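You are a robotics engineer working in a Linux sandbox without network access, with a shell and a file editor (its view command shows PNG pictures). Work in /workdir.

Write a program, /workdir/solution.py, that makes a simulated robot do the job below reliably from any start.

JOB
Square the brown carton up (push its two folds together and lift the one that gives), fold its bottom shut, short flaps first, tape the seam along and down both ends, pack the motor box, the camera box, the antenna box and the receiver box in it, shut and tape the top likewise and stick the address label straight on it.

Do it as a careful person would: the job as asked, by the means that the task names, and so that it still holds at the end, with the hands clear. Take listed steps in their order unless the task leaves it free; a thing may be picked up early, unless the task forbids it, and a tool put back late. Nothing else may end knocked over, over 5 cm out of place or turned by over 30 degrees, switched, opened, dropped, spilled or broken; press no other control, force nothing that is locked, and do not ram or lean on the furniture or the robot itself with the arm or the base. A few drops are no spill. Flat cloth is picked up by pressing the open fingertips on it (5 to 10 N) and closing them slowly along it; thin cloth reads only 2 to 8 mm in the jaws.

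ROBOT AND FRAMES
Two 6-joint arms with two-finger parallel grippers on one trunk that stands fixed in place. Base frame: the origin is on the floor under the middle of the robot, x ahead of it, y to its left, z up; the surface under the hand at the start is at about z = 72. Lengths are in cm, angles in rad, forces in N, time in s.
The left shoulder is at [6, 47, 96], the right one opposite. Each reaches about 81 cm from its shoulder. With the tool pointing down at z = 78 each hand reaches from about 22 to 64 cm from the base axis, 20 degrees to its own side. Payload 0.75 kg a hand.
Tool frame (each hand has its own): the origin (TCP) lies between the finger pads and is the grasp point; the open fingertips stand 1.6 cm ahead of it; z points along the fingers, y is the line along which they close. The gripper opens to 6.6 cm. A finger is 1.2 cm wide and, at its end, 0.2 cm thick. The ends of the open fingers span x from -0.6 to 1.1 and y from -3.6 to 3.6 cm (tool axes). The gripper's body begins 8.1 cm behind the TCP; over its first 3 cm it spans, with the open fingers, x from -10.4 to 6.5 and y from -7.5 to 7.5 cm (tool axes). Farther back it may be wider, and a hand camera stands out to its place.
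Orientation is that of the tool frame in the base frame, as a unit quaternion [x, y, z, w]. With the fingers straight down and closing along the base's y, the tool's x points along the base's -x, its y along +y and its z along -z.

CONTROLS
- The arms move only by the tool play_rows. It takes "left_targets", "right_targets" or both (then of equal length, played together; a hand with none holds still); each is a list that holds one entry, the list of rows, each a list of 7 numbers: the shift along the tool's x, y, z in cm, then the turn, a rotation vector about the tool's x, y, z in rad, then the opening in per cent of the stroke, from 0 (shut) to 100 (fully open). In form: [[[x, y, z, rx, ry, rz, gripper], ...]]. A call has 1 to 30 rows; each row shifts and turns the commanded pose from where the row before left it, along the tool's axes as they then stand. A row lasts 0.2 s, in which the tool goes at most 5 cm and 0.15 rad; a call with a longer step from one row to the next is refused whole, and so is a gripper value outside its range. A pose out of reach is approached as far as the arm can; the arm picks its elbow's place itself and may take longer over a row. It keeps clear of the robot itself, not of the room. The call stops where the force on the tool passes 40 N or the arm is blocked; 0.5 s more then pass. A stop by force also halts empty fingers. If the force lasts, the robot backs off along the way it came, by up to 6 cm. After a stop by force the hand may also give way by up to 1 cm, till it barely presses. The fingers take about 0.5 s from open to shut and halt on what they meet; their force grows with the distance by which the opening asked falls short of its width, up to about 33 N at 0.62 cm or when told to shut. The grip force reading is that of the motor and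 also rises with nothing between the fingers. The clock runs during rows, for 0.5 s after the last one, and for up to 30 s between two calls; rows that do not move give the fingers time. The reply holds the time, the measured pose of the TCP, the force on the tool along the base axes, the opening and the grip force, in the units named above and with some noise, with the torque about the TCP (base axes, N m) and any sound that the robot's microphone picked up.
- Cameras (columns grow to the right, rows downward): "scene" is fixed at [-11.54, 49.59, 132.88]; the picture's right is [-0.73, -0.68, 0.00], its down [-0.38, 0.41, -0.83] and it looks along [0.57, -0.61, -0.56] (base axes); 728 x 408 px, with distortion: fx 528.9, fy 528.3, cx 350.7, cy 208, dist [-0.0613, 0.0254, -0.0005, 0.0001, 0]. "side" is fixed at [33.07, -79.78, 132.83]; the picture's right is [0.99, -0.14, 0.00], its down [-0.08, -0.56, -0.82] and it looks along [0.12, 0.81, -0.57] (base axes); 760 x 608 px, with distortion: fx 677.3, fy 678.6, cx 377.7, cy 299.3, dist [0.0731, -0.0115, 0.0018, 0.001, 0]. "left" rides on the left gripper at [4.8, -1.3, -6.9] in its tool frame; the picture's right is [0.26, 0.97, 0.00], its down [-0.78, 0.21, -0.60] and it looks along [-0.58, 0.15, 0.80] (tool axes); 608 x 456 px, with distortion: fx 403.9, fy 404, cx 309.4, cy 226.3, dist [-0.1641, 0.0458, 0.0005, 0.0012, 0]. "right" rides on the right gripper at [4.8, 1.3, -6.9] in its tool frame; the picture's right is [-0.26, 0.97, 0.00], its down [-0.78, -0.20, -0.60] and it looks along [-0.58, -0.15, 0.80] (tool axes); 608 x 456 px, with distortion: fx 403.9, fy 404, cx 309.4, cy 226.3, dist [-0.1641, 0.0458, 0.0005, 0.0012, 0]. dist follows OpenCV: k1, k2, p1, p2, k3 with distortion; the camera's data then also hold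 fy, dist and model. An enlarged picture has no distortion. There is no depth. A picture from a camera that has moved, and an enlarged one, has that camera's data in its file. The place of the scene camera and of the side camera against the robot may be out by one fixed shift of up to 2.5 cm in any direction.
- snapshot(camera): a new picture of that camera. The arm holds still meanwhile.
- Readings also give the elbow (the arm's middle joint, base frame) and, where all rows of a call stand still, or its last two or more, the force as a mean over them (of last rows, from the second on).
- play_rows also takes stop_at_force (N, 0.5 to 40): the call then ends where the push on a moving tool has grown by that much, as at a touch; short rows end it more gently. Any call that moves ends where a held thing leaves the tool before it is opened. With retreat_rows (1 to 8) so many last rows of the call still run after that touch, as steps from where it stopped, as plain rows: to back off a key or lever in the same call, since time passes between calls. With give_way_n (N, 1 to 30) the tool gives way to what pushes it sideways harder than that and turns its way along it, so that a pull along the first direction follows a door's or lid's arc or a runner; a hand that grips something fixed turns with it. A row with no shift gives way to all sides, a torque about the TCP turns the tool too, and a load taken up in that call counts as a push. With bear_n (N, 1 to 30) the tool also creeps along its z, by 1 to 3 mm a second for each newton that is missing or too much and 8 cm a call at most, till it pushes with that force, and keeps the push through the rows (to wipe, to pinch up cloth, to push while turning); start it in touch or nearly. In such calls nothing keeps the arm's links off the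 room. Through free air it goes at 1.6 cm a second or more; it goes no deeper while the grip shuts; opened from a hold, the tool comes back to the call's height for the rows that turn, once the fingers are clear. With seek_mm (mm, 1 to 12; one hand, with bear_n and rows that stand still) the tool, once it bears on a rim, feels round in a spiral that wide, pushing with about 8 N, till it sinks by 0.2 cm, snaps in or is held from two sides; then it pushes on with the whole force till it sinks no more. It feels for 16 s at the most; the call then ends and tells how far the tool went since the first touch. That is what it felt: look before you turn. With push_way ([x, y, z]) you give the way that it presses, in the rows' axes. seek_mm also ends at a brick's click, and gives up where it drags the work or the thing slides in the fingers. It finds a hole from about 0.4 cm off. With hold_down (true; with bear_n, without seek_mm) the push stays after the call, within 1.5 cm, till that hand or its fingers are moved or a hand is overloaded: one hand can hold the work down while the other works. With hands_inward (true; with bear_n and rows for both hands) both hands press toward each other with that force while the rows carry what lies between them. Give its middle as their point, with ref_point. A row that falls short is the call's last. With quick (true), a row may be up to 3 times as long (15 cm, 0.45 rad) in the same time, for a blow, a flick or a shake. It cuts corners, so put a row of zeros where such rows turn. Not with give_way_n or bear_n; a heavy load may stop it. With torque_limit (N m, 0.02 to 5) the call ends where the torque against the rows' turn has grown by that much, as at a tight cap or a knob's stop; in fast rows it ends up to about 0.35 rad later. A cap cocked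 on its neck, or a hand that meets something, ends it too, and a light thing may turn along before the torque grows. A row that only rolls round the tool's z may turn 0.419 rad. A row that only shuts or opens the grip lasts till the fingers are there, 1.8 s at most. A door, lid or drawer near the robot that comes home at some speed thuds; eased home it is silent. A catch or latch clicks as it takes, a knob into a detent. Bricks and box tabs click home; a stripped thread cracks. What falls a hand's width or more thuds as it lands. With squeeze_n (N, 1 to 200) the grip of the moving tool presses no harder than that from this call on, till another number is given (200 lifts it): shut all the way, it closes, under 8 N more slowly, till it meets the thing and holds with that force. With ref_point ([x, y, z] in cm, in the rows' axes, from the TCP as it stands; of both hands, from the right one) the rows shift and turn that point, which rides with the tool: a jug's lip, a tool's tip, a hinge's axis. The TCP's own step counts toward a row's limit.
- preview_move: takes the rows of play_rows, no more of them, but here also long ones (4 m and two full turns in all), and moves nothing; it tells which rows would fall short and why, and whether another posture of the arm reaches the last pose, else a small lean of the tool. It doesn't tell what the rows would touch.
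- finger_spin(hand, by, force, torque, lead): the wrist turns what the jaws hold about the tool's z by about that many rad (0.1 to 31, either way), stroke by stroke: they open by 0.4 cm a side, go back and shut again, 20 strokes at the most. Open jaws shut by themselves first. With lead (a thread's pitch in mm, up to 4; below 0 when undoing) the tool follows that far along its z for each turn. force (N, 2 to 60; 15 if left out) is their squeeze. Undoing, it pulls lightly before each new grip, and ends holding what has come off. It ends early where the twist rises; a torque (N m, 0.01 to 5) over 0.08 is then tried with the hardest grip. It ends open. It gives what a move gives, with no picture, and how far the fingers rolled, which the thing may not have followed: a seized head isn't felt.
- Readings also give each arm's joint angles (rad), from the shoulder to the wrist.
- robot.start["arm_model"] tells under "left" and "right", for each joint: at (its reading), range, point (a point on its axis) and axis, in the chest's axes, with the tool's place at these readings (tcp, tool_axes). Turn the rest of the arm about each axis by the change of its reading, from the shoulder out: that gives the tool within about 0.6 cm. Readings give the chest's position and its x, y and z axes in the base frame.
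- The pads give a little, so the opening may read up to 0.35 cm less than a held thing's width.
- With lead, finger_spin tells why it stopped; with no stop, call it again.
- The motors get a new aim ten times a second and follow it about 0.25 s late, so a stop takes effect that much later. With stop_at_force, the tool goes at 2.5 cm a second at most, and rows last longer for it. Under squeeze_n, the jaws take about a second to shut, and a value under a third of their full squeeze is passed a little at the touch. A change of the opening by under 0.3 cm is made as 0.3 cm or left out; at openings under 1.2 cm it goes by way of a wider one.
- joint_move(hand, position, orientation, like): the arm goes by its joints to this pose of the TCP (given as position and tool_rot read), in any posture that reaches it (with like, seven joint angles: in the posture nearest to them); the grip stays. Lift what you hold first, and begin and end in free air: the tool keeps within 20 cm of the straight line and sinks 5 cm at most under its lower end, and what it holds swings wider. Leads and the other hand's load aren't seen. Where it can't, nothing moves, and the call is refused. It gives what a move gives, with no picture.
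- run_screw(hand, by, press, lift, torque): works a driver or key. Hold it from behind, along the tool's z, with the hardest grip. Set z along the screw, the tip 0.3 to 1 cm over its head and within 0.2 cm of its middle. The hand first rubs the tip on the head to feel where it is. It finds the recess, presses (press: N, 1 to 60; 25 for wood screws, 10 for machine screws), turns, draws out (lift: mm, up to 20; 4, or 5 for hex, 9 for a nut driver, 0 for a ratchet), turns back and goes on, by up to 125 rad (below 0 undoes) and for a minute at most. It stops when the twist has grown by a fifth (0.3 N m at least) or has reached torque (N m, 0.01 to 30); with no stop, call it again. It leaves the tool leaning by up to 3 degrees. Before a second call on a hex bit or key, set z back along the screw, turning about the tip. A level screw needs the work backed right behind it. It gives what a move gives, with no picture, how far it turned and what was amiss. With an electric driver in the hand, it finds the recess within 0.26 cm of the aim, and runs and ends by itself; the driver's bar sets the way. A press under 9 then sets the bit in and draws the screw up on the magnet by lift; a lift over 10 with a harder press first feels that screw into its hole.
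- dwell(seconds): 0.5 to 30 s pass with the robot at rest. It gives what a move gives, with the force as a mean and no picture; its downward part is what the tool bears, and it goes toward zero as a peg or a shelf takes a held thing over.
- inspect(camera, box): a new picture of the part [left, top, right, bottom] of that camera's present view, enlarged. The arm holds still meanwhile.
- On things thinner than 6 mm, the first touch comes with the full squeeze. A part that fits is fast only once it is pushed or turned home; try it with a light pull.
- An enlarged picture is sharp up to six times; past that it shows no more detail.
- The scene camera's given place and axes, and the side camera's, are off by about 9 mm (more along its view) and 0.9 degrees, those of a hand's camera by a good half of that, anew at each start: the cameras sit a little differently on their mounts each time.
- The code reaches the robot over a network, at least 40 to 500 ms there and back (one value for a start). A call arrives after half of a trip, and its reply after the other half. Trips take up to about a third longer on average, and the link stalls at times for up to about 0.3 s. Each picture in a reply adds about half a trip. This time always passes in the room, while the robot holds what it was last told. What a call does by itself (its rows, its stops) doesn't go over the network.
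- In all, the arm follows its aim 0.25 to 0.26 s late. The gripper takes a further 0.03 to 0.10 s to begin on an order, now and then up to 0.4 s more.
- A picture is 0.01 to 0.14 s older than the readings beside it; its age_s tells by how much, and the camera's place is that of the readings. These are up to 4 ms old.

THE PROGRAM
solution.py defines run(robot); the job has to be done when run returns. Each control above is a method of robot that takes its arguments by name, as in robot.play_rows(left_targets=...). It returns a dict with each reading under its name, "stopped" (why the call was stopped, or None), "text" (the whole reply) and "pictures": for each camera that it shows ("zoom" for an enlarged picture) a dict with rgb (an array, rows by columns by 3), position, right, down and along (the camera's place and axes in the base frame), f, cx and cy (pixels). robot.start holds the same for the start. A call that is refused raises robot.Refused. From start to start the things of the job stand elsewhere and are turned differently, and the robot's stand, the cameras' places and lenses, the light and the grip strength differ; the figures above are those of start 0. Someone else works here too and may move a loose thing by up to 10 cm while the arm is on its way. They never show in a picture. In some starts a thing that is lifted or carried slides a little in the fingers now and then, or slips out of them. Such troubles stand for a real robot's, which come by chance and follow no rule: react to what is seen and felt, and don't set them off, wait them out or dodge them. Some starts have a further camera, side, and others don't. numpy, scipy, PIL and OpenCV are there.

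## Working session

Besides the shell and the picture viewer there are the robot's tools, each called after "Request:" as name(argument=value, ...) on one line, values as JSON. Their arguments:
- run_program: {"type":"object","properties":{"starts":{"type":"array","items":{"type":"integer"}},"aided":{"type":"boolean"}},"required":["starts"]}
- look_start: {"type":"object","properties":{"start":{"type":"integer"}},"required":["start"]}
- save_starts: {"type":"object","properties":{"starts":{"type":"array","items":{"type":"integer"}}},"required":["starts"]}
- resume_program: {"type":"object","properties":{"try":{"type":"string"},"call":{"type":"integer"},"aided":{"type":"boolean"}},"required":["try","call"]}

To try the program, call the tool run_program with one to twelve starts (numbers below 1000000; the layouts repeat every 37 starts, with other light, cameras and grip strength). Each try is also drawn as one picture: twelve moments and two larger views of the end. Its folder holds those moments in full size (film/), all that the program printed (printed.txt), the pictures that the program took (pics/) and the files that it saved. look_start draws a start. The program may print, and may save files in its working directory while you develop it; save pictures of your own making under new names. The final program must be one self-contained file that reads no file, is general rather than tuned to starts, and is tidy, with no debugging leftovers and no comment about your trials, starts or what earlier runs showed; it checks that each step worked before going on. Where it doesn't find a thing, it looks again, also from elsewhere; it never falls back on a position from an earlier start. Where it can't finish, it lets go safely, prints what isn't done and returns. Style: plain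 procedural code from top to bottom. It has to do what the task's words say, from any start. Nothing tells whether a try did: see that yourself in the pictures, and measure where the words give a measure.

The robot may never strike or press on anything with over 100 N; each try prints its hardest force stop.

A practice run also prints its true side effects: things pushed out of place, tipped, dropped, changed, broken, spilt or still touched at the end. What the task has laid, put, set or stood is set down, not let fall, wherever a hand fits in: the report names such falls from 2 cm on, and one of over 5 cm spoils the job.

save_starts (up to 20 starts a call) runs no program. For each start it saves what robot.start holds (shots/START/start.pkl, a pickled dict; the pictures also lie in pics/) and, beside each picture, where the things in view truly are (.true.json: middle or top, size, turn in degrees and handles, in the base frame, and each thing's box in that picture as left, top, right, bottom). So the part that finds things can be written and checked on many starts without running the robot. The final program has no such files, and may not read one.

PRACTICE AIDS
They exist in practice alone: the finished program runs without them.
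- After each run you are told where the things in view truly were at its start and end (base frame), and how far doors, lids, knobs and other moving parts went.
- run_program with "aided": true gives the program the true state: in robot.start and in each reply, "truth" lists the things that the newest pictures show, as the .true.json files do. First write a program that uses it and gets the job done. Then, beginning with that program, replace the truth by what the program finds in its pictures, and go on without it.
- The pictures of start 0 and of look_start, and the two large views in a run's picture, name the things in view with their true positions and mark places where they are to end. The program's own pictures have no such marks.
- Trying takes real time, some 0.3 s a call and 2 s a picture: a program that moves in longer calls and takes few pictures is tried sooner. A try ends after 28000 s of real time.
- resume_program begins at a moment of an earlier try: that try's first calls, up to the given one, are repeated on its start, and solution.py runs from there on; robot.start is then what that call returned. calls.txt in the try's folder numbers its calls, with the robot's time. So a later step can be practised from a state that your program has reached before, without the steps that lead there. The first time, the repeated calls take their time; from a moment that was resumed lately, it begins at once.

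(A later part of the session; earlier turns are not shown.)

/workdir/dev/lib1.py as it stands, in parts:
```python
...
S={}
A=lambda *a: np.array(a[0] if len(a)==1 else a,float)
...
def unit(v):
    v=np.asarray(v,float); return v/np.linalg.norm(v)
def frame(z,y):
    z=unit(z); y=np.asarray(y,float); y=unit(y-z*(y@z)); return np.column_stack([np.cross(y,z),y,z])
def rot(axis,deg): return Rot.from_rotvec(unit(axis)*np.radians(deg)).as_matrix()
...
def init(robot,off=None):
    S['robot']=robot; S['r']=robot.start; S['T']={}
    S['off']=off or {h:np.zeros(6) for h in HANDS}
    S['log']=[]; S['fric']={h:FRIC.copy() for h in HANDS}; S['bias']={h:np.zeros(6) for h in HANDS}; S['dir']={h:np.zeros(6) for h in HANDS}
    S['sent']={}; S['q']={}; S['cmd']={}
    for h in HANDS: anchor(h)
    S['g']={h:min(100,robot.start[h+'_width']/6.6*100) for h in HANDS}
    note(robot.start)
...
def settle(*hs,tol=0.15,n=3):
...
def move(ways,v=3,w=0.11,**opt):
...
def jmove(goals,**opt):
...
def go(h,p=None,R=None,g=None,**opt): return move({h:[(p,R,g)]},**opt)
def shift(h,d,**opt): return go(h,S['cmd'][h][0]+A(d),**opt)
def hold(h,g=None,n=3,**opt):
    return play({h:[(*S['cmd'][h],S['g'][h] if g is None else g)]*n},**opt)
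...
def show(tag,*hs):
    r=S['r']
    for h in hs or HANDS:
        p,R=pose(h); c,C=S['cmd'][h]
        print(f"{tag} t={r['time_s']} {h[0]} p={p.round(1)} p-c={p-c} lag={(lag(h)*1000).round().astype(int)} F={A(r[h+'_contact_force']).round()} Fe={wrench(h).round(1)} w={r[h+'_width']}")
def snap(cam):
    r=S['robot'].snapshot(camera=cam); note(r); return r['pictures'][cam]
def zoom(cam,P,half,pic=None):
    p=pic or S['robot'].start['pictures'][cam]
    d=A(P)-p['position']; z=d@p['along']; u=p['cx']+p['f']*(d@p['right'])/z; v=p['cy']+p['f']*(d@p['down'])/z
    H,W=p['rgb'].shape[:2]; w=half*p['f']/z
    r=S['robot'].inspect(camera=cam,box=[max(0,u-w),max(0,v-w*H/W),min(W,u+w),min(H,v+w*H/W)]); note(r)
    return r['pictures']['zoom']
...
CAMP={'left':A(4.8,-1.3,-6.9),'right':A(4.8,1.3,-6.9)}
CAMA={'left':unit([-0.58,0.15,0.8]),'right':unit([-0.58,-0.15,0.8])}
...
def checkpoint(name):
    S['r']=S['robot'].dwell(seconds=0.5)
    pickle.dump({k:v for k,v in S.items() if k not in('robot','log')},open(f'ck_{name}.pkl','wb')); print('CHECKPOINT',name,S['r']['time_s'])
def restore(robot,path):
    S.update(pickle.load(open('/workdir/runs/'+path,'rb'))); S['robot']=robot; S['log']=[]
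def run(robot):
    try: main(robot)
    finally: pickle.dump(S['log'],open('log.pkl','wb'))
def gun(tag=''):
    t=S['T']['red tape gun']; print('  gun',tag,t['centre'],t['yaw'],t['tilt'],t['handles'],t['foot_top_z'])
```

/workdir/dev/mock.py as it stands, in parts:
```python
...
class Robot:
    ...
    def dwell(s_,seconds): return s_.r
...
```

```bash
cd /workdir; cat dev/e2.py; echo ------; cat dev/e5.py; echo -----; cat dev/e6.py; cat dev/mock.py; cat runs/012*/calls.txt
```

```text
def main(robot):
    init(robot,OFF18)
    c=S['T']['brown carton']; a=np.radians(c['yaw']); u=A(np.cos(a),np.sin(a),0); v=np.cross(Z,u); o=A(c['centre']); o[2]=72
    t=np.radians(40)
    RL=frame(u*np.sin(t)-Z*np.cos(t),-u)
    t=np.radians(25)
    RR=frame(-u*np.sin(t)-Z*np.cos(t),-v)
    L=o-12.5*u; Rr=o+28*u
    move({'left':[(tipgo(L+10*Z,RL),RL,0),(tipgo(L+.3*Z,RL),RL,0)],'right':[(tipgo(Rr+10*Z,RR),RR,80),(tipgo(Rr+.7*Z,RR),RR,80)]},learn=True); show('pre')
    settle(*HANDS); show('settled')
    move({'left':[(S['cmd']['left'][0]+1.3*u,None,None)],'right':[(S['cmd']['right'][0]-1.3*u,None,None)]},v=0.5); show('in')
    for k in range(3):
        shift('right',-0.6*u); show('push'); look()
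    p0=S['cmd']['right'][0]
    last=0
    for th in (10,25,45,65,80,90,100):
        way=[(p0+15*(np.cos(x)-1)*u+15*np.sin(x)*Z,None,None) for x in np.radians(np.linspace(last,th,5)[1:])]
        move({'right':way},v=1); last=th; show('th%d'%th,'right'); look()
    go('right',S['cmd']['right'][0]+10*u); look()
    robot.dwell(seconds=3); look()
------
def main(robot):
    init(robot,OFF18); out=[]
    g=A(43.9,-42.8,74.9)
    for tgt,al,d in (([44,-42.8,75],[0,0,-1],32),([56,-44,75],[0.35,0,-1],18),([34,-43,75],[0,0,-1],20),([56,-44,75],[0.6,-0.7,-1],20),([54,-44,75],[0.5,0.7,-1],20),([40,-44,75],[0.3,-0.7,-1],22)):
        C=frame(CAMA['right'],[0,1,0]); R=frame(al,[0,1,0])@C.T
        jmove({'right':(A(tgt)-unit(al)*d-R@CAMP['right'],R,100)},learn=True)
        out.append(true_pic('right',snap('right')))
    print(S['T']['red tape gun'])
    pickle.dump(out,open('gun.pkl','wb'))
    t=S['T']['red tape gun']; a=np.radians(t['yaw']); u=A(np.cos(a),np.sin(a),0)
    R=frame(-Z,np.cross(Z,u)); H=A(t['handles'][0])
    jmove({'right':(H+12*Z,R,100)},learn=True); go('right',H+2.5*u,learn=True); settle('right'); show('at','right')
    checkpoint('gun')
    hold('right',0,5); show('shut','right'); print(S['r']['right_grasp_force'])
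    for k in range(3):
        shift('right',3*Z,v=1); show('lift','right'); snap('right'); print(S['T']['red tape gun'])
    zoom('side',[44,-43,82],20)
    robot.dwell(seconds=5); snap('right'); print(S['T']['red tape gun'])
-----
def main(robot):
    restore(robot,'012_start18/ck_gun.pkl')
    u=rot(Z,5)@A(1,0,0); v=np.cross(Z,u); c=A(43.9,-42.8,0)
    R=frame(-Z,v); H=c-4.2*u-1.6*v
    go('right',H+74.9*Z-2*u,R,60); go('right',H+74.1*Z,learn=True); settle('right'); show('at','right')
    hold('right',0,5); show('shut','right'); print(S['r']['right_grasp_force'])
    for k in range(3):
        shift('right',3*Z,v=1); show('lift','right'); snap('right'); gun()
    zoom('side',[44,-43,82],20)
    robot.dwell(seconds=10); snap('right'); gun()
    go('right',[40,-30,105],frame([1,0.3,0],[-0.3,1,0])@rz(0),w=0.08) if 0 else None
    checkpoint('lifted')
#!/usr/bin/env python3
"kinematic dry run: mock.py START [ck.pkl]"
import sys,os,runpy,pickle,json,glob,copy,numpy as np
from scipy.spatial.transform import Rotation as Rot
sys.path.insert(0,'/workdir/dev'); import lib1 as L
s=sys.argv[1]; os.chdir('/tmp')
class Refused(Exception): pass
class Robot:
    Refused=Refused
    def __init__(s_):
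        s_.start=pickle.load(open(f'/workdir/shots/{s}/start.pkl','rb'))
        s_.start['truth']=[t for f in glob.glob(f'/workdir/shots/{s}/pics/*.true.json') for t in json.load(open(f))['things']]+[{"name": "red tape gun", "centre": [43.9,-42.8, 74.9], "size": [30.7, 12.5, 5.8], "yaw": 5.0, "tilt": 0, "handles": [[34.5, -43.2, 74.9]]}]
        s_.r={k:v for k,v in s_.start.items() if k not in('pictures','truth')}; s_.r['pictures']={}; s_.P={h:L.read_pose(h,s_.r) for h in L.HANDS}; s_.n=0
        if len(sys.argv)>2:
            c=pickle.load(open('/workdir/runs/'+sys.argv[2],'rb')); s_.r=c['r']; s_.P=dict(c['sent'])
    def play_rows(s_,**kw):
        r=s_.r=copy.deepcopy(s_.r); s_.n+=1
        for h in L.HANDS:
            rows=kw.get(h+'_targets')
            if not rows: continue
            p,R=s_.P[h]; q=L.joints(h,r); assert len(rows[0])<=30
            for x in rows[0]:
                x=np.array(x); assert np.linalg.norm(x[:3])<=5 and (np.linalg.norm(x[3:6])<=0.15 or np.linalg.norm(x[3:5])<1e-6 and abs(x[5])<0.419),x
                p=p+R@x[:3]; R=R@Rot.from_rotvec(x[3:6]).as_matrix(); q2=L.ik(h,p,R,q)
                if q2 is None: print('MOCK: out of reach',h,p); continue
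                if np.abs(q2-q).max()>0.35: print('MOCK: joint jump',h,q,q2)
                q=q2
            s_.P[h]=(p,R); r[h+'_position']=list(p); r[h+'_tool_rot']=list(Rot.from_matrix(R).as_quat()); r[h+'_joint angles']=list(np.insert(q,2,0)); r[h+'_width']=x[6]*.066
            n=len(rows[0])
        r['time_s']=round(r['time_s']+0.2*n+0.6,1); return r
    def snapshot(s_,camera): return dict(s_.r,pictures={camera:s_.start['pictures'][camera]})
    def inspect(s_,camera,box): return dict(s_.r,pictures={'zoom':s_.start['pictures'][camera]})
    def dwell(s_,seconds): return s_.r
R=Robot(); runpy.run_path('/workdir/solution.py')['run'](R); print('MOCK OK',R.n,'calls',R.r['time_s'],'s')
1 3.5 s play_rows
2 3.9 s snapshot
3 6.0 s play_rows
4 6.3 s snapshot
5 8.5 s play_rows
6 8.8 s snapshot
7 11.4 s play_rows
8 11.7 s snapshot
9 15.2 s play_rows
10 15.5 s snapshot
11 19.2 s play_rows
12 19.5 s snapshot
13 21.9 s play_rows
14 23.7 s play_rows
15 24.8 s play_rows
16 25.8 s play_rows
17 26.8 s play_rows
18 28.1 s dwell
19 30.3 s play_rows
20 31.9 s play_rows
21 32.2 s snapshot
22 34.0 s play_rows
23 34.4 s snapshot
24 36.2 s play_rows
25 36.5 s snapshot
26 37.0 s inspect
27 42.9 s dwell
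28 43.2 s snapshot
```

Request:
resume_program(try="012_start18", call=18, aided=true)

```text
start 18: the program crashed; ended at 42 s after 12 calls; force stops 0; side effects: ct gun is still touched; picture: runs/013_start18/film.png
truly, at the start (base frame, cm): brown carton middle [41.5, -1.5, 72.2], turned -90.0 degrees; motor box middle [36.5, 33.3, 74.0], turned 87.0 degrees; brown carton inside top [37.0, -1.5, 79.8], turned -90.0 degrees; camera box middle [29.5, 20.0, 73.8], turned -96.0 degrees; antenna box middle [44.6, 27.9, 73.4], turned 112.0 degrees; receiver box middle [38.5, 18.8, 73.2], turned -4.0 degrees; address label middle [51.8, 27.0, 79.5], turned -90.0 degrees; brown carton left bottom flap middle [33.0, 2.0, 72.8], turned to 0.0 degrees (shut 90.0, open 0.0); label feeder middle [55.6, 27.0, 75.7], turned -90.0 degrees; brown carton front bottom flap middle [32.6, -1.5, 72.2], turned to 0.0 degrees (shut 90.0, open 0.0); brown carton left wall middle [41.5, 2.0, 72.8], turned to 2.0 degrees (shut 90.0, open 0.0); brown carton back bottom flap middle [32.6, -16.5, 73.1], turned to 0.0 degrees (shut 90.0, open 0.0); brown carton back wall middle [41.5, -16.5, 73.1], turned to 178.0 degrees (shut 90.0, open 0.0); brown carton left top flap middle [50.0, 2.0, 72.8], turned to 0.0 degrees (shut 90.0, open 0.0); brown carton front top flap middle [50.4, -1.5, 72.2], turned to 0.0 degrees (shut 90.0, open 0.0); brown carton back top flap middle [50.4, -16.5, 73.1], turned to 0.0 degrees (shut 90.0, open 0.0)
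truly, at the end (base frame, cm): brown carton middle [41.5, -1.5, 72.2], turned -90.0 degrees; motor box middle [36.5, 33.3, 74.0], turned 87.0 degrees; brown carton inside top [37.0, -1.5, 79.8], turned -90.0 degrees; camera box middle [29.5, 20.0, 73.8], turned -96.0 degrees; antenna box middle [44.6, 27.9, 73.4], turned 112.0 degrees; receiver box middle [38.5, 18.8, 73.2], turned -4.0 degrees; address label middle [51.8, 27.0, 79.5], turned -90.0 degrees; red tape gun middle [43.5, -42.8, 81.1], turned 5.0 degrees; power lead middle [41.8, -64.2, 72.3]; power lead middle [35.0, -64.2, 72.3]; power lead middle [28.2, -64.2, 72.3]; label feeder middle [55.6, 27.0, 75.7], turned -90.0 degrees; brown carton back wall middle [41.5, -16.5, 73.1], turned to 178.0 degrees (shut 90.0, open 0.0); brown carton back bottom flap middle [32.6, -16.5, 73.1], turned to 0.0 degrees (shut 90.0, open 0.0); power plug middle [40.1, -74.5, 72.6], turned -91.0 degrees; power plug middle [36.7, -74.5, 72.6], turned -88.0 degrees
truly, parts that move: brown carton left bottom flap turns from 90 (shut) to 0 (open) degrees: 0 at the start, 0 to 0 on the way, 0 at the end; brown carton front bottom flap turns from 90 (shut) to 0 (open) degrees: 0 at the start, 0 to 0 on the way, 0 at the end; brown carton left wall turns from 90 (shut) to 0 (open) degrees: 2 at the start, 2 to 2 on the way, 2 at the end; brown carton back bottom flap turns from 90 (shut) to 0 (open) degrees: 0 at the start, 0 to 0 on the way, 0 at the end; brown carton back wall turns from 90 (shut) to 0 (open) degrees: 178 at the start, 178 to 178 on the way, 178 at the end; brown carton left top flap turns from 90 (shut) to 0 (open) degrees: 0 at the start, 0 to 0 on the way, 0 at the end; brown carton front top flap turns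 from 90 (shut) to 0 (open) degrees: 0 at the start, 0 to 0 on the way, 0 at the end; brown carton back top flap turns from 90 (shut) to 0 (open) degrees: 0 at the start, 0 to 0 on the way, 0 at the end
at t=33.8 r p=[ 39.9 -44.7  74.1] p-c=[ 0.01  0.02 -0.04] lag=[ 0 -3  3 -1 -3  3] F=[ 7. -1. -9.] Fe=[-0.7  0.   0.5] w=4.0
shut t=35.8 r p=[ 39.9 -44.8  74.1] p-c=[ 0.03 -0.01  0.02] lag=[-1  0  2  3 -3 -3] F=[ 9. -0. -1.] Fe=[-0.6 -0.1  1.5] w=2.18
21.2
lift t=37.4 r p=[ 39.5 -44.8  76.7] p-c=[-0.37 -0.07 -0.36] lag=[-1 -7 -8  6  5 -2] F=[  7.   0. -13.] Fe=[  1.1  -0.1 -10.3] w=2.18
  gun  [43.6, -42.6, 76.8] 5.0 9 [[34.6, -45.1, 78.2]] [71.4, 82.2]
lift t=39.5 r p=[ 39.5 -45.   79.7] p-c=[-0.38 -0.2  -0.42] lag=[ 2 -9 -7  9  2  1] F=[ -0.   1. -13.] Fe=[  0.6  -0.5 -10.1] w=2.18
  gun  [43.6, -42.7, 78.9] 5.0 18 [[34.9, -45.2, 81.8]] [71.3, 86.6]
lift t=41.6 r p=[ 39.4 -45.   82.6] p-c=[-0.49 -0.27 -0.49] lag=[  1  -6 -13  14   6  -9] F=[ -1.   0. -13.] Fe=[  1.3  -0.6 -12.8] w=2.18
  gun  [43.5, -42.8, 81.1] 5.0 27 [[35.4, -45.3, 85.4]] [71.3, 90.8]
Traceback (most recent call last):
  File "solution.py", line 201, in run
    try: main(robot)
         ~~~~^^^^^^^
  File "solution.py", line 213, in main
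    zoom('side',[44,-43,82],20)
    ~~~~^^^^^^^^^^^^^^^^^^^^^^^
  File "solution.py", line 130, in zoom
    p=pic or S['robot'].start['pictures'][cam]
             ~~~~~~~~~~~~~~~~~~~~~~~~~~~~^^^^^
KeyError: 'side'
```

```bash
cd /workdir; ls runs/013_start18 runs/013_start18/pics runs/012_start18/pics; cat dev/mont.py; python3 dev/mont.py v/a.jpg 3 608 runs/012_start18/pics/*right.png
```

```text
runs/012_start18/pics:
000_left.json
000_left.png
000_right.json
000_right.png
000_scene.json
000_scene.png
000_side.json
000_side.png
002_right.json
002_right.png
005_right.json
005_right.png
007_right.json
007_right.png
010_right.json
010_right.png
012_right.json
012_right.png
015_right.json
015_right.png
026_right.json
026_right.png
028_right.json
028_right.png
031_right.json
031_right.png
032_zoom.json
032_zoom.png
035_right.json
035_right.png

runs/013_start18:
calls.txt
film
film.png
log.pkl
pics
printed.txt
solution.py

runs/013_start18/pics:
033_right.json
033_right.png
035_right.json
035_right.png
038_right.json
038_right.png
#!/usr/bin/env python3
import sys,cv2,numpy as np,os
# mont.py out ncols width files...
out,n,w=sys.argv[1],int(sys.argv[2]),int(sys.argv[3])
ims=[]
for f in sys.argv[4:]:
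    im=cv2.imread(f)
    if im is None: continue
    h=int(im.shape[0]*w/im.shape[1]); im=cv2.resize(im,(w,h),interpolation=cv2.INTER_AREA if w<im.shape[1] else cv2.INTER_CUBIC)
    cv2.putText(im,os.path.basename(f)[:-4],(4,14),0,0.45,(0,255,255),1); ims.append(im)
rows=[]
for i in range(0,len(ims),n):
    r=ims[i:i+n]; H=max(a.shape[0] for a in r)
    r=[np.pad(a,((0,H-a.shape[0]),(0,0),(0,0))) for a in r]
    while len(r)<n: r.append(np.zeros_like(r[0]))
    rows.append(np.hstack(r))
cv2.imwrite(out,np.vstack(rows),[cv2.IMWRITE_JPEG_QUALITY,90])
```

View /workdir/v/a.jpg

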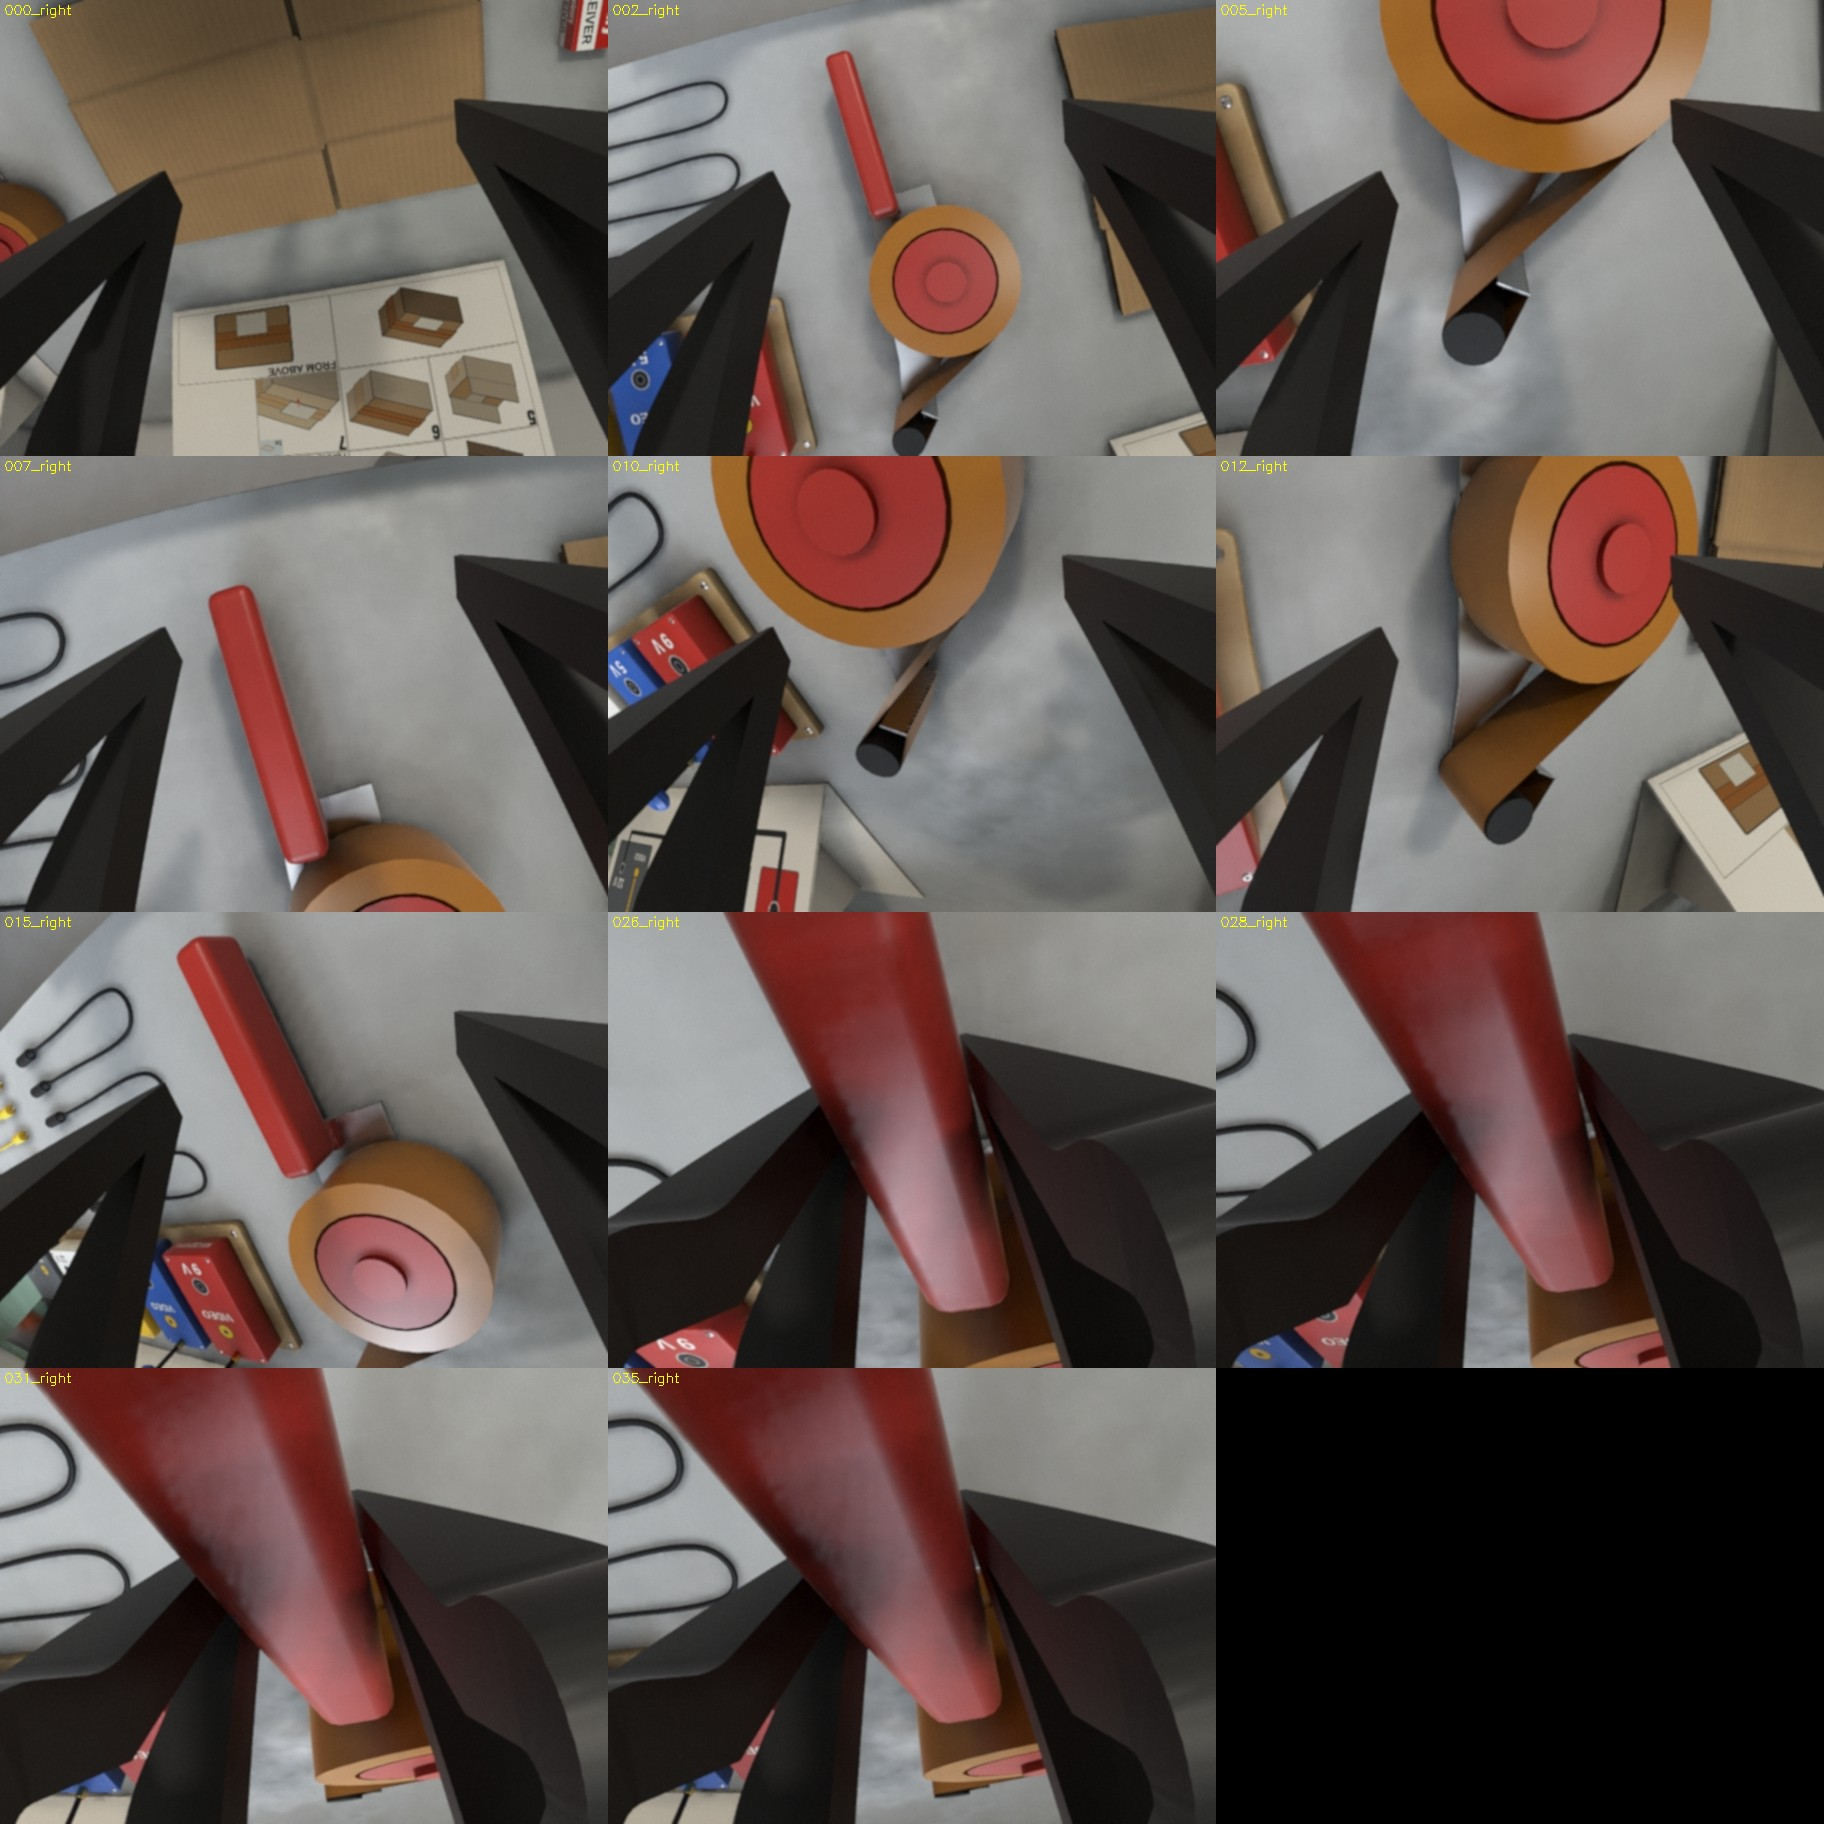

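```bash
cd /workdir; python3 - <<'E'
import re
s=open('dev/lib1.py').read()
s=s.replace("p=pic or S['robot'].start['pictures'][cam]","p=pic or S['pics'][cam]")
s=s.replace("S['robot']=robot; S['r']=robot.start; S['T']={}","S['robot']=robot; S['r']=robot.start; S['T']={}; S['pics']=robot.start['pictures']")
s=s.replace("S['robot']=robot; S['log']=[]\n","S['robot']=robot; S['log']=[]\n    if 'pics' not in S: S['pics']=pickle.load(open('/workdir/shots/18/start.pkl','rb'))['pictures']\n")
open('dev/lib1.py','w').write(s)
E
cat > dev/e7.py <<'E'
def main(robot):
    restore(robot,'012_start18/ck_gun.pkl')
    u=rot(Z,5)@A(1,0,0); v=np.cross(Z,u); c=A(43.9,-42.8,0)
    R=frame(-Z,v); H=c-9.4*u-1.6*v
    go('right',H+74.9*Z,R,60,learn=True); settle('right'); show('at','right')
    hold('right',0,5); show('shut','right'); print(S['r']['right_grasp_force'])
    piv=H+24.8*u+72.5*Z; d=H+74.9*Z-piv
    def see(tag):
        show(tag,'right'); zoom('side',S['cmd']['right'][0]-8*Z,25); gun()
    for a0,a1 in((0,30),(30,50),(50,70),(70,85)):
        move({'right':[(piv+rot(v,a)@d,None,None) for a in np.linspace(a0,a1,5)[1:]]},v=1.5); see('arc%d'%a1)
    shift('right',5*Z,v=1); see('up')
    checkpoint('hang')
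    shift('right',[-10,0,0],v=2); see('back')
    for a in (20,40,0,-20,0):
        go('right',None,rot(v,-a)@R,w=0.06); see('pitch%d'%a)
    for a in (20,40,60,0):
        go('right',None,rot(u,a)@R,w=0.06); see('lean%d'%a)
E
cd dev; ./b lib1.py e7.py; python3 mock.py 18 012_start18/ck_gun.pkl | tail -5
```

```text
00:24:34cat: lib1.py: No such file or directory
cat: e7.py: No such file or directory
Traceback (most recent call last):
  File "/workdir/dev/mock.py", line 34, in <module>
    R=Robot(); runpy.run_path('/workdir/solution.py')['run'](R); print('MOCK OK',R.n,'calls',R.r['time_s'],'s')
               ~~~~~~~~~~~~~~~~~~~~~~~~~~~~~~~~~~~~~~^^^^^^^
KeyError: 'run'
```

```bash
cd /workdir; cat dev/b; dev/b dev/lib1.py dev/e7.py; python3 dev/mock.py 18 012_start18/ck_gun.pkl | tail -5
```

```text
#!/bin/bash
# b lib exp
cd /workdir; cat "$@" > solution.py; python3 -c "import ast;ast.parse(open('solution.py').read())"; date +%H:%M:%S
00:24:39
lean60 t=61.7 r p=[ 49.4 -43.2 102.1] p-c=[-0.21 -0.17 -0.3 ] lag=[  4  -8  -2   3 -12   3] F=[-3. -0. -7.] Fe=[-2.5 -0.7  1.4] w=0.0
  gun  [43.9, -42.8, 74.9] 5.0 0 [[34.7, -45.3, 74.9]] [72.0, 77.8]
lean0 t=65.9 r p=[ 49.8 -43.6 102.7] p-c=[ 0.16 -0.54  0.26] lag=[-1  2  6 31  0  0] F=[-3. -0. -7.] Fe=[ 0.1 -0.9  3.4] w=0.0
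  gun  [43.9, -42.8, 74.9] 5.0 0 [[34.7, -45.3, 74.9]] [72.0, 77.8]
MOCK OK 20 calls 65.9 s
```

Request:
resume_program(try="012_start18", call=18, aided=true)

```text
start 18: the program ran to its end; ended at 78 s after 34 calls; force stops 0; side effects: ct gun is still touched; picture: runs/014_start18/film.png
truly, at the start (base frame, cm): brown carton middle [41.5, -1.5, 72.2], turned -90.0 degrees; motor box middle [36.5, 33.3, 74.0], turned 87.0 degrees; brown carton inside top [37.0, -1.5, 79.8], turned -90.0 degrees; camera box middle [29.5, 20.0, 73.8], turned -96.0 degrees; antenna box middle [44.6, 27.9, 73.4], turned 112.0 degrees; receiver box middle [38.5, 18.8, 73.2], turned -4.0 degrees; address label middle [51.8, 27.0, 79.5], turned -90.0 degrees; brown carton left bottom flap middle [33.0, 2.0, 72.8], turned to 0.0 degrees (shut 90.0, open 0.0); label feeder middle [55.6, 27.0, 75.7], turned -90.0 degrees; brown carton front bottom flap middle [32.6, -1.5, 72.2], turned to 0.0 degrees (shut 90.0, open 0.0); brown carton left wall middle [41.5, 2.0, 72.8], turned to 2.0 degrees (shut 90.0, open 0.0); brown carton back bottom flap middle [32.6, -16.5, 73.1], turned to 0.0 degrees (shut 90.0, open 0.0); brown carton back wall middle [41.5, -16.5, 73.1], turned to 178.0 degrees (shut 90.0, open 0.0); brown carton left top flap middle [50.0, 2.0, 72.8], turned to 0.0 degrees (shut 90.0, open 0.0); brown carton front top flap middle [50.4, -1.5, 72.2], turned to 0.0 degrees (shut 90.0, open 0.0); brown carton back top flap middle [50.4, -16.5, 73.1], turned to 0.0 degrees (shut 90.0, open 0.0)
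truly, at the end (base frame, cm): brown carton middle [41.5, -1.5, 72.2], turned -90.0 degrees; motor box middle [36.5, 33.3, 74.0], turned 87.0 degrees; brown carton inside top [37.0, -1.5, 79.8], turned -90.0 degrees; camera box middle [29.5, 20.0, 73.8], turned -96.0 degrees; antenna box middle [44.6, 27.9, 73.4], turned 112.0 degrees; receiver box middle [38.5, 18.8, 73.2], turned -4.0 degrees; address label middle [51.8, 27.0, 79.5], turned -90.0 degrees; red tape gun middle [48.3, -42.8, 89.9], turned -160.0 degrees; label feeder middle [55.6, 27.0, 75.7], turned -90.0 degrees; power lead middle [41.8, -64.2, 72.3]; brown carton right top flap middle [50.0, -20.0, 72.4], turned to -0.0 degrees (shut 90.0, open 0.0); power lead middle [35.0, -64.2, 72.3]; brown carton back top flap middle [50.4, -16.5, 73.1], turned to 0.0 degrees (shut 90.0, open 0.0); brown carton left bottom flap middle [33.0, 2.0, 72.8], turned to 0.0 degrees (shut 90.0, open 0.0); brown carton left wall middle [41.5, 2.0, 72.8], turned to 2.0 degrees (shut 90.0, open 0.0); brown carton back wall middle [41.5, -16.5, 73.1], turned to 178.0 degrees (shut 90.0, open 0.0)
truly, parts that move: brown carton left bottom flap turns from 90 (shut) to 0 (open) degrees: 0 at the start, 0 to 0 on the way, 0 at the end; brown carton front bottom flap turns from 90 (shut) to 0 (open) degrees: 0 at the start, 0 to 0 on the way, 0 at the end; brown carton left wall turns from 90 (shut) to 0 (open) degrees: 2 at the start, 2 to 2 on the way, 2 at the end; brown carton back bottom flap turns from 90 (shut) to 0 (open) degrees: 0 at the start, 0 to 0 on the way, 0 at the end; brown carton back wall turns from 90 (shut) to 0 (open) degrees: 178 at the start, 178 to 178 on the way, 178 at the end; brown carton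 left top flap turns from 90 (shut) to 0 (open) degrees: 0 at the start, 0 to 0 on the way, 0 at the end; brown carton front top flap turns from 90 (shut) to 0 (open) degrees: 0 at the start, 0 to 0 on the way, 0 at the end; brown carton back top flap turns from 90 (shut) to 0 (open) degrees: 0 at the start, 0 to 0 on the way, 0 at the end
=[-0.43 -0.92 -0.72] lag=[  8   5 -34  24   6 -36] F=[-25.  -2.  -9.] Fe=[  1.1  -1.  -10.3] w=2.18
  gun  [63.6, -42.3, 86.5] -2.0 67 [[60.0, -43.9, 95.2]] [71.1, 102.0]
up t=47.3 r p=[ 59.2 -43.9 101.6] p-c=[-0.36 -0.87 -0.84] lag=[  8  17 -61  23  20 -38] F=[-27.  -2. -14.] Fe=[  4.1  -0.8 -15. ] w=2.18
  gun  [62.8, -42.3, 91.0] -4.0 72 [[60.0, -43.8, 99.9]] [75.3, 106.7]
CHECKPOINT hang 49.1
back t=51.1 r p=[ 49.4 -44.1 101.4] p-c=[-0.18 -1.1  -1.02] lag=[ 14 -11 -18  24   3 -30] F=[20.  1.  0.] Fe=[  0.7  -1.6 -13.2] w=2.18
  gun  [52.8, -42.5, 90.7] -4.0 73 [[50.2, -44.1, 99.7]] [75.0, 106.4]
pitch20 t=53.6 r p=[ 49.3 -44.  101.4] p-c=[-0.35 -0.92 -1.06] lag=[ 11 -10 -16  24  -5 -26] F=[17.  1. -1.] Fe=[  2.6  -1.3 -11. ] w=2.2
  gun  [53.4, -42.1, 90.8] 1.0 71 [[50.4, -43.8, 99.6]] [75.2, 106.3]
pitch40 t=56.1 r p=[ 49.2 -43.6 101.4] p-c=[-0.46 -0.59 -1.05] lag=[ 11  -5 -19   6  -4  -8] F=[14.  1. -3.] Fe=[ 6.  -0.7 -9.3] w=2.18
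  gun  [53.2, -41.5, 90.6] 4.0 74 [[50.7, -43.4, 99.6]] [75.0, 106.2]
pitch0 t=59.9 r p=[ 49.2 -44.  101.8] p-c=[-0.42 -0.96 -0.58] lag=[ 13   4 -26  19   4  -9] F=[-14.  -2. -10.] Fe=[  0.6  -1.4 -10.2] w=2.18
  gun  [45.6, -42.6, 90.7] -173.0 113 [[49.4, -43.9, 99.4]] [75.3, 106.1]
pitch-20 t=62.4 r p=[ 49.3 -43.9 102. ] p-c=[-0.3  -0.89 -0.44] lag=[ 11   9 -33  20  12 -16] F=[-21.  -1. -11.] Fe=[ -1.9  -1.6 -12.6] w=2.18
  gun  [44.3, -42.8, 91.3] -173.0 119 [[48.9, -43.9, 99.5]] [76.3, 106.3]
pitch0 t=65.0 r p=[ 49.4 -44.  101.4] p-c=[-0.17 -0.96 -1.02] lag=[ 12 -11 -18  20   3 -15] F=[21.  1.  0.] Fe=[  0.7  -1.4 -13.1] w=2.18
  gun  [48.2, -42.5, 89.8] -168.0 100 [[49.8, -43.9, 99.0]] [74.0, 105.5]
lean20 t=67.5 r p=[ 49.1 -44.3 101.7] p-c=[-0.49 -1.23 -0.75] lag=[ 14   2 -21  34  -1 -11] F=[-1. -0. -1.] Fe=[-0.6 -1.8 -1.7] w=2.18
  gun  [47.5, -39.0, 91.2] 124.0 100 [[49.4, -43.4, 99.4]] [74.4, 108.0]
lean40 t=70.0 r p=[ 49.  -44.2 101.3] p-c=[-0.61 -1.16 -1.12] lag=[ 15   0 -25  39   1  -3] F=[-0.  1. -1.] Fe=[-0.5 -2.  -1.7] w=2.18
  gun  [47.1, -35.7, 93.1] 111.0 99 [[49.2, -42.6, 99.3]] [76.9, 109.3]
lean60 t=72.5 r p=[ 48.9 -43.8 101.1] p-c=[-0.73 -0.8  -1.29] lag=[ 10  -5 -17  48  -6  -8] F=[-2.  1. -0.] Fe=[-2.6 -1.5 -2.1] w=2.18
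  gun  [46.7, -33.3, 96.1] 107.0 98 [[49.1, -41.8, 99.7]] [82.3, 110.0]
lean0 t=77.5 r p=[ 49.5 -43.9 101.5] p-c=[-0.14 -0.92 -0.88] lag=[ 13  -4 -24  17  14 -26] F=[ -1.   0. -12.] Fe=[  3.1  -1.1 -13.4] w=2.18
  gun  [48.3, -42.8, 89.9] -160.0 99 [[49.9, -44.0, 99.2]] [73.9, 105.8]
```

```bash
cd /workdir; head -12 runs/014_start18/printed.txt; python3 dev/mont.py v/a.jpg 5 400 runs/014_start18/pics/*zoom.png
```

```text
at t=30.6 r p=[ 34.6 -45.1  74.9] p-c=[-0.09  0.11  0.01] lag=[-2  1 -1 -6 -3  1] F=[ 4.  0. -2.] Fe=[-0.7  0.5  1.2] w=4.0
shut t=32.6 r p=[ 34.6 -45.1  74.9] p-c=[-0.11  0.11  0.  ] lag=[-2  1 -2 -6 -2  1] F=[7. 0. 0.] Fe=[-0.6  0.5  0.5] w=2.18
20.3
arc30 t=35.9 r p=[ 38.6 -45.1  86.4] p-c=[-0.63 -0.33 -0.58] lag=[  1  -8 -14  15  -2 -12] F=[  0.   0. -12.] Fe=[ -0.5  -0.8 -12. ] w=2.18
  gun  [47.2, -42.7, 81.4] 4.0 28 [[39.2, -45.0, 85.9]] [71.5, 91.4]
arc50 t=38.8 r p=[ 44.7 -44.9  92.5] p-c=[-0.59 -0.59 -0.51] lag=[  6  -1 -18  18  -3 -20] F=[-13.   0.  -5.] Fe=[-1.  -1.1 -8.9] w=2.18
  gun  [51.8, -42.7, 84.6] 3.0 47 [[45.6, -44.7, 91.5]] [71.2, 98.0]
arc70 t=41.9 r p=[ 52.6 -44.4  96. ] p-c=[-0.6  -0.82 -0.61] lag=[  6   3 -25  25  -2 -30] F=[-17.  -2.  -7.] Fe=[-0.7 -1.2 -9.2] w=2.18
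  gun  [57.6, -42.6, 86.2] 0.0 63 [[53.4, -44.3, 94.6]] [71.1, 101.4]
arc85 t=44.8 r p=[ 59.2 -44.   96.7] p-c=[-0.43 -0.92 -0.72] lag=[  8   5 -34  24   6 -36] F=[-25.  -2.  -9.] Fe=[  1.1  -1.  -10.3] w=2.18
  gun  [63.6, -42.3, 86.5] -2.0 67 [[60.0, -43.9, 95.2]] [71.1, 102.0]
up t=47.3 r p=[ 59.2 -43.9 101.6] p-c=[-0.36 -0.87 -0.84] lag=[  8  17 -61  23  20 -38] F=[-27.  -2. -14.] Fe=[  4.1  -0.8 -15. ] w=2.18
```

View /workdir/v/a.jpg

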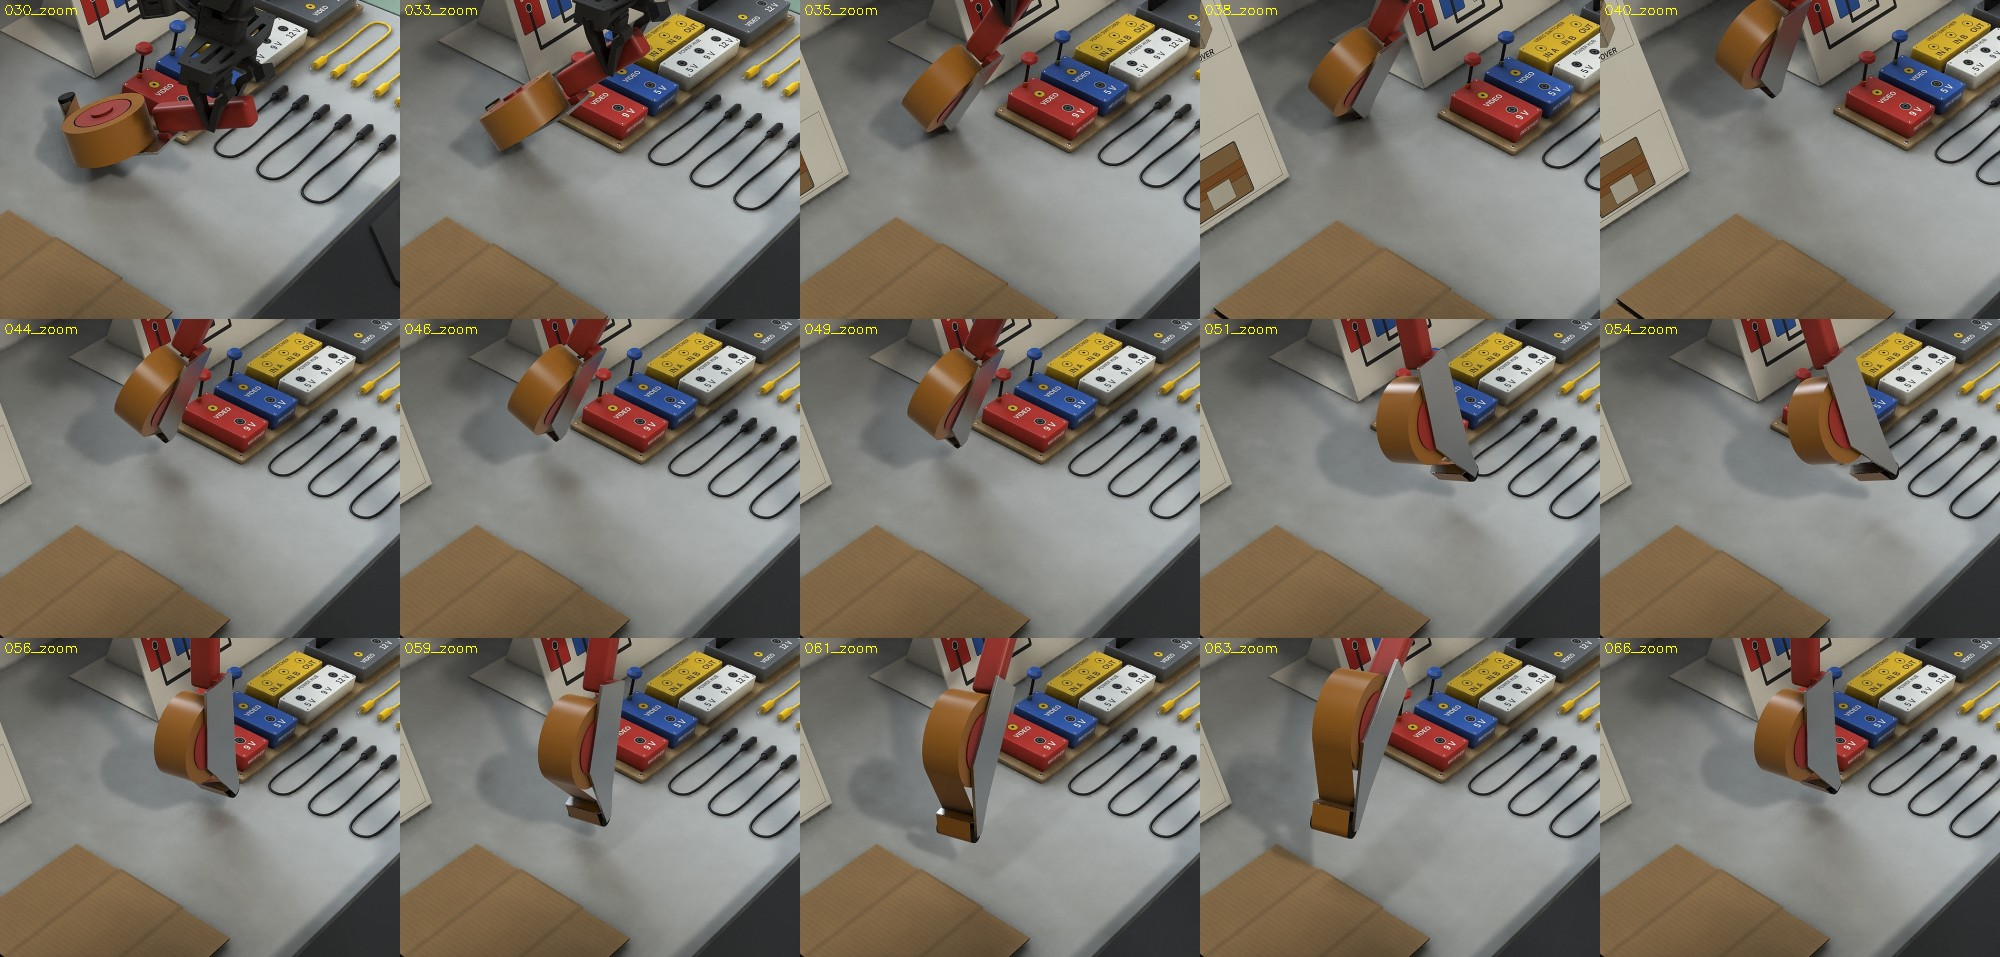

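```bash
cd /workdir; grep dwell runs/014_start18/calls.txt; cat >> dev/lib1.py <<'E'
def aim(h,tgt,al,d,y=(0,1,0),g=100):
    C=frame(CAMA[h],[0,1,0]); R=frame(al,y)@C.T
    return A(tgt)-unit(al)*d-R@CAMP[h],R,g
def rest(*a,**k): return S['robot'].dwell(*a,**k)
E
cat > dev/e8.py <<'E'
def main(robot):
    restore(robot,'014_start18/ck_hang.pkl')
    u=A(1,0,0); v=A(0,1,0); R=frame(-Z,v)
    def see(tag,P=None):
        show(tag,'right'); print('   ',S['r']['text'][-150:].replace('\n',' ') if 'sound' in S['r']['text'] else '',S['r']['right_wrist_torque']); zoom('side',S['cmd']['right'][0]-24*Z-3*v,10); snap('left'); gun()
    go('right',[40,-30,105],R,v=2)
    go('right',None,rot(v,-18)@R,w=0.06); go('right',None,R,w=0.06)
    go('right',[38,-7,104],R,v=2,learn=True); settle('right')
    jmove({'left':aim('left',[38,-14,75],[0.5,-1,-0.7],26,y=(1,0,0))})
    see('over'); snap('right')
    checkpoint('over')
    foot=S['T']['red tape gun']['foot_top_z'][0]
    for k in range(7):
        shift('right',-0.7*Z,v=0.5); show('down','right'); snap('left'); gun()
    checkpoint('down')
    for k in range(5):
        shift('right',-2.5*v,v=0.5); see('drag')
    checkpoint('dragged')
    for k in range(3):
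        shift('right',2*Z,v=0.5); see('up')
E
dev/b dev/lib1.py dev/e8.py; python3 dev/mock.py 18 014_start18/ck_hang.pkl | grep -i -E "mock|error|unreach"
```

```text
18 28.1 s dwell
32 49.1 s dwell
00:26:26
MOCK OK 23 calls 84.9 s
```

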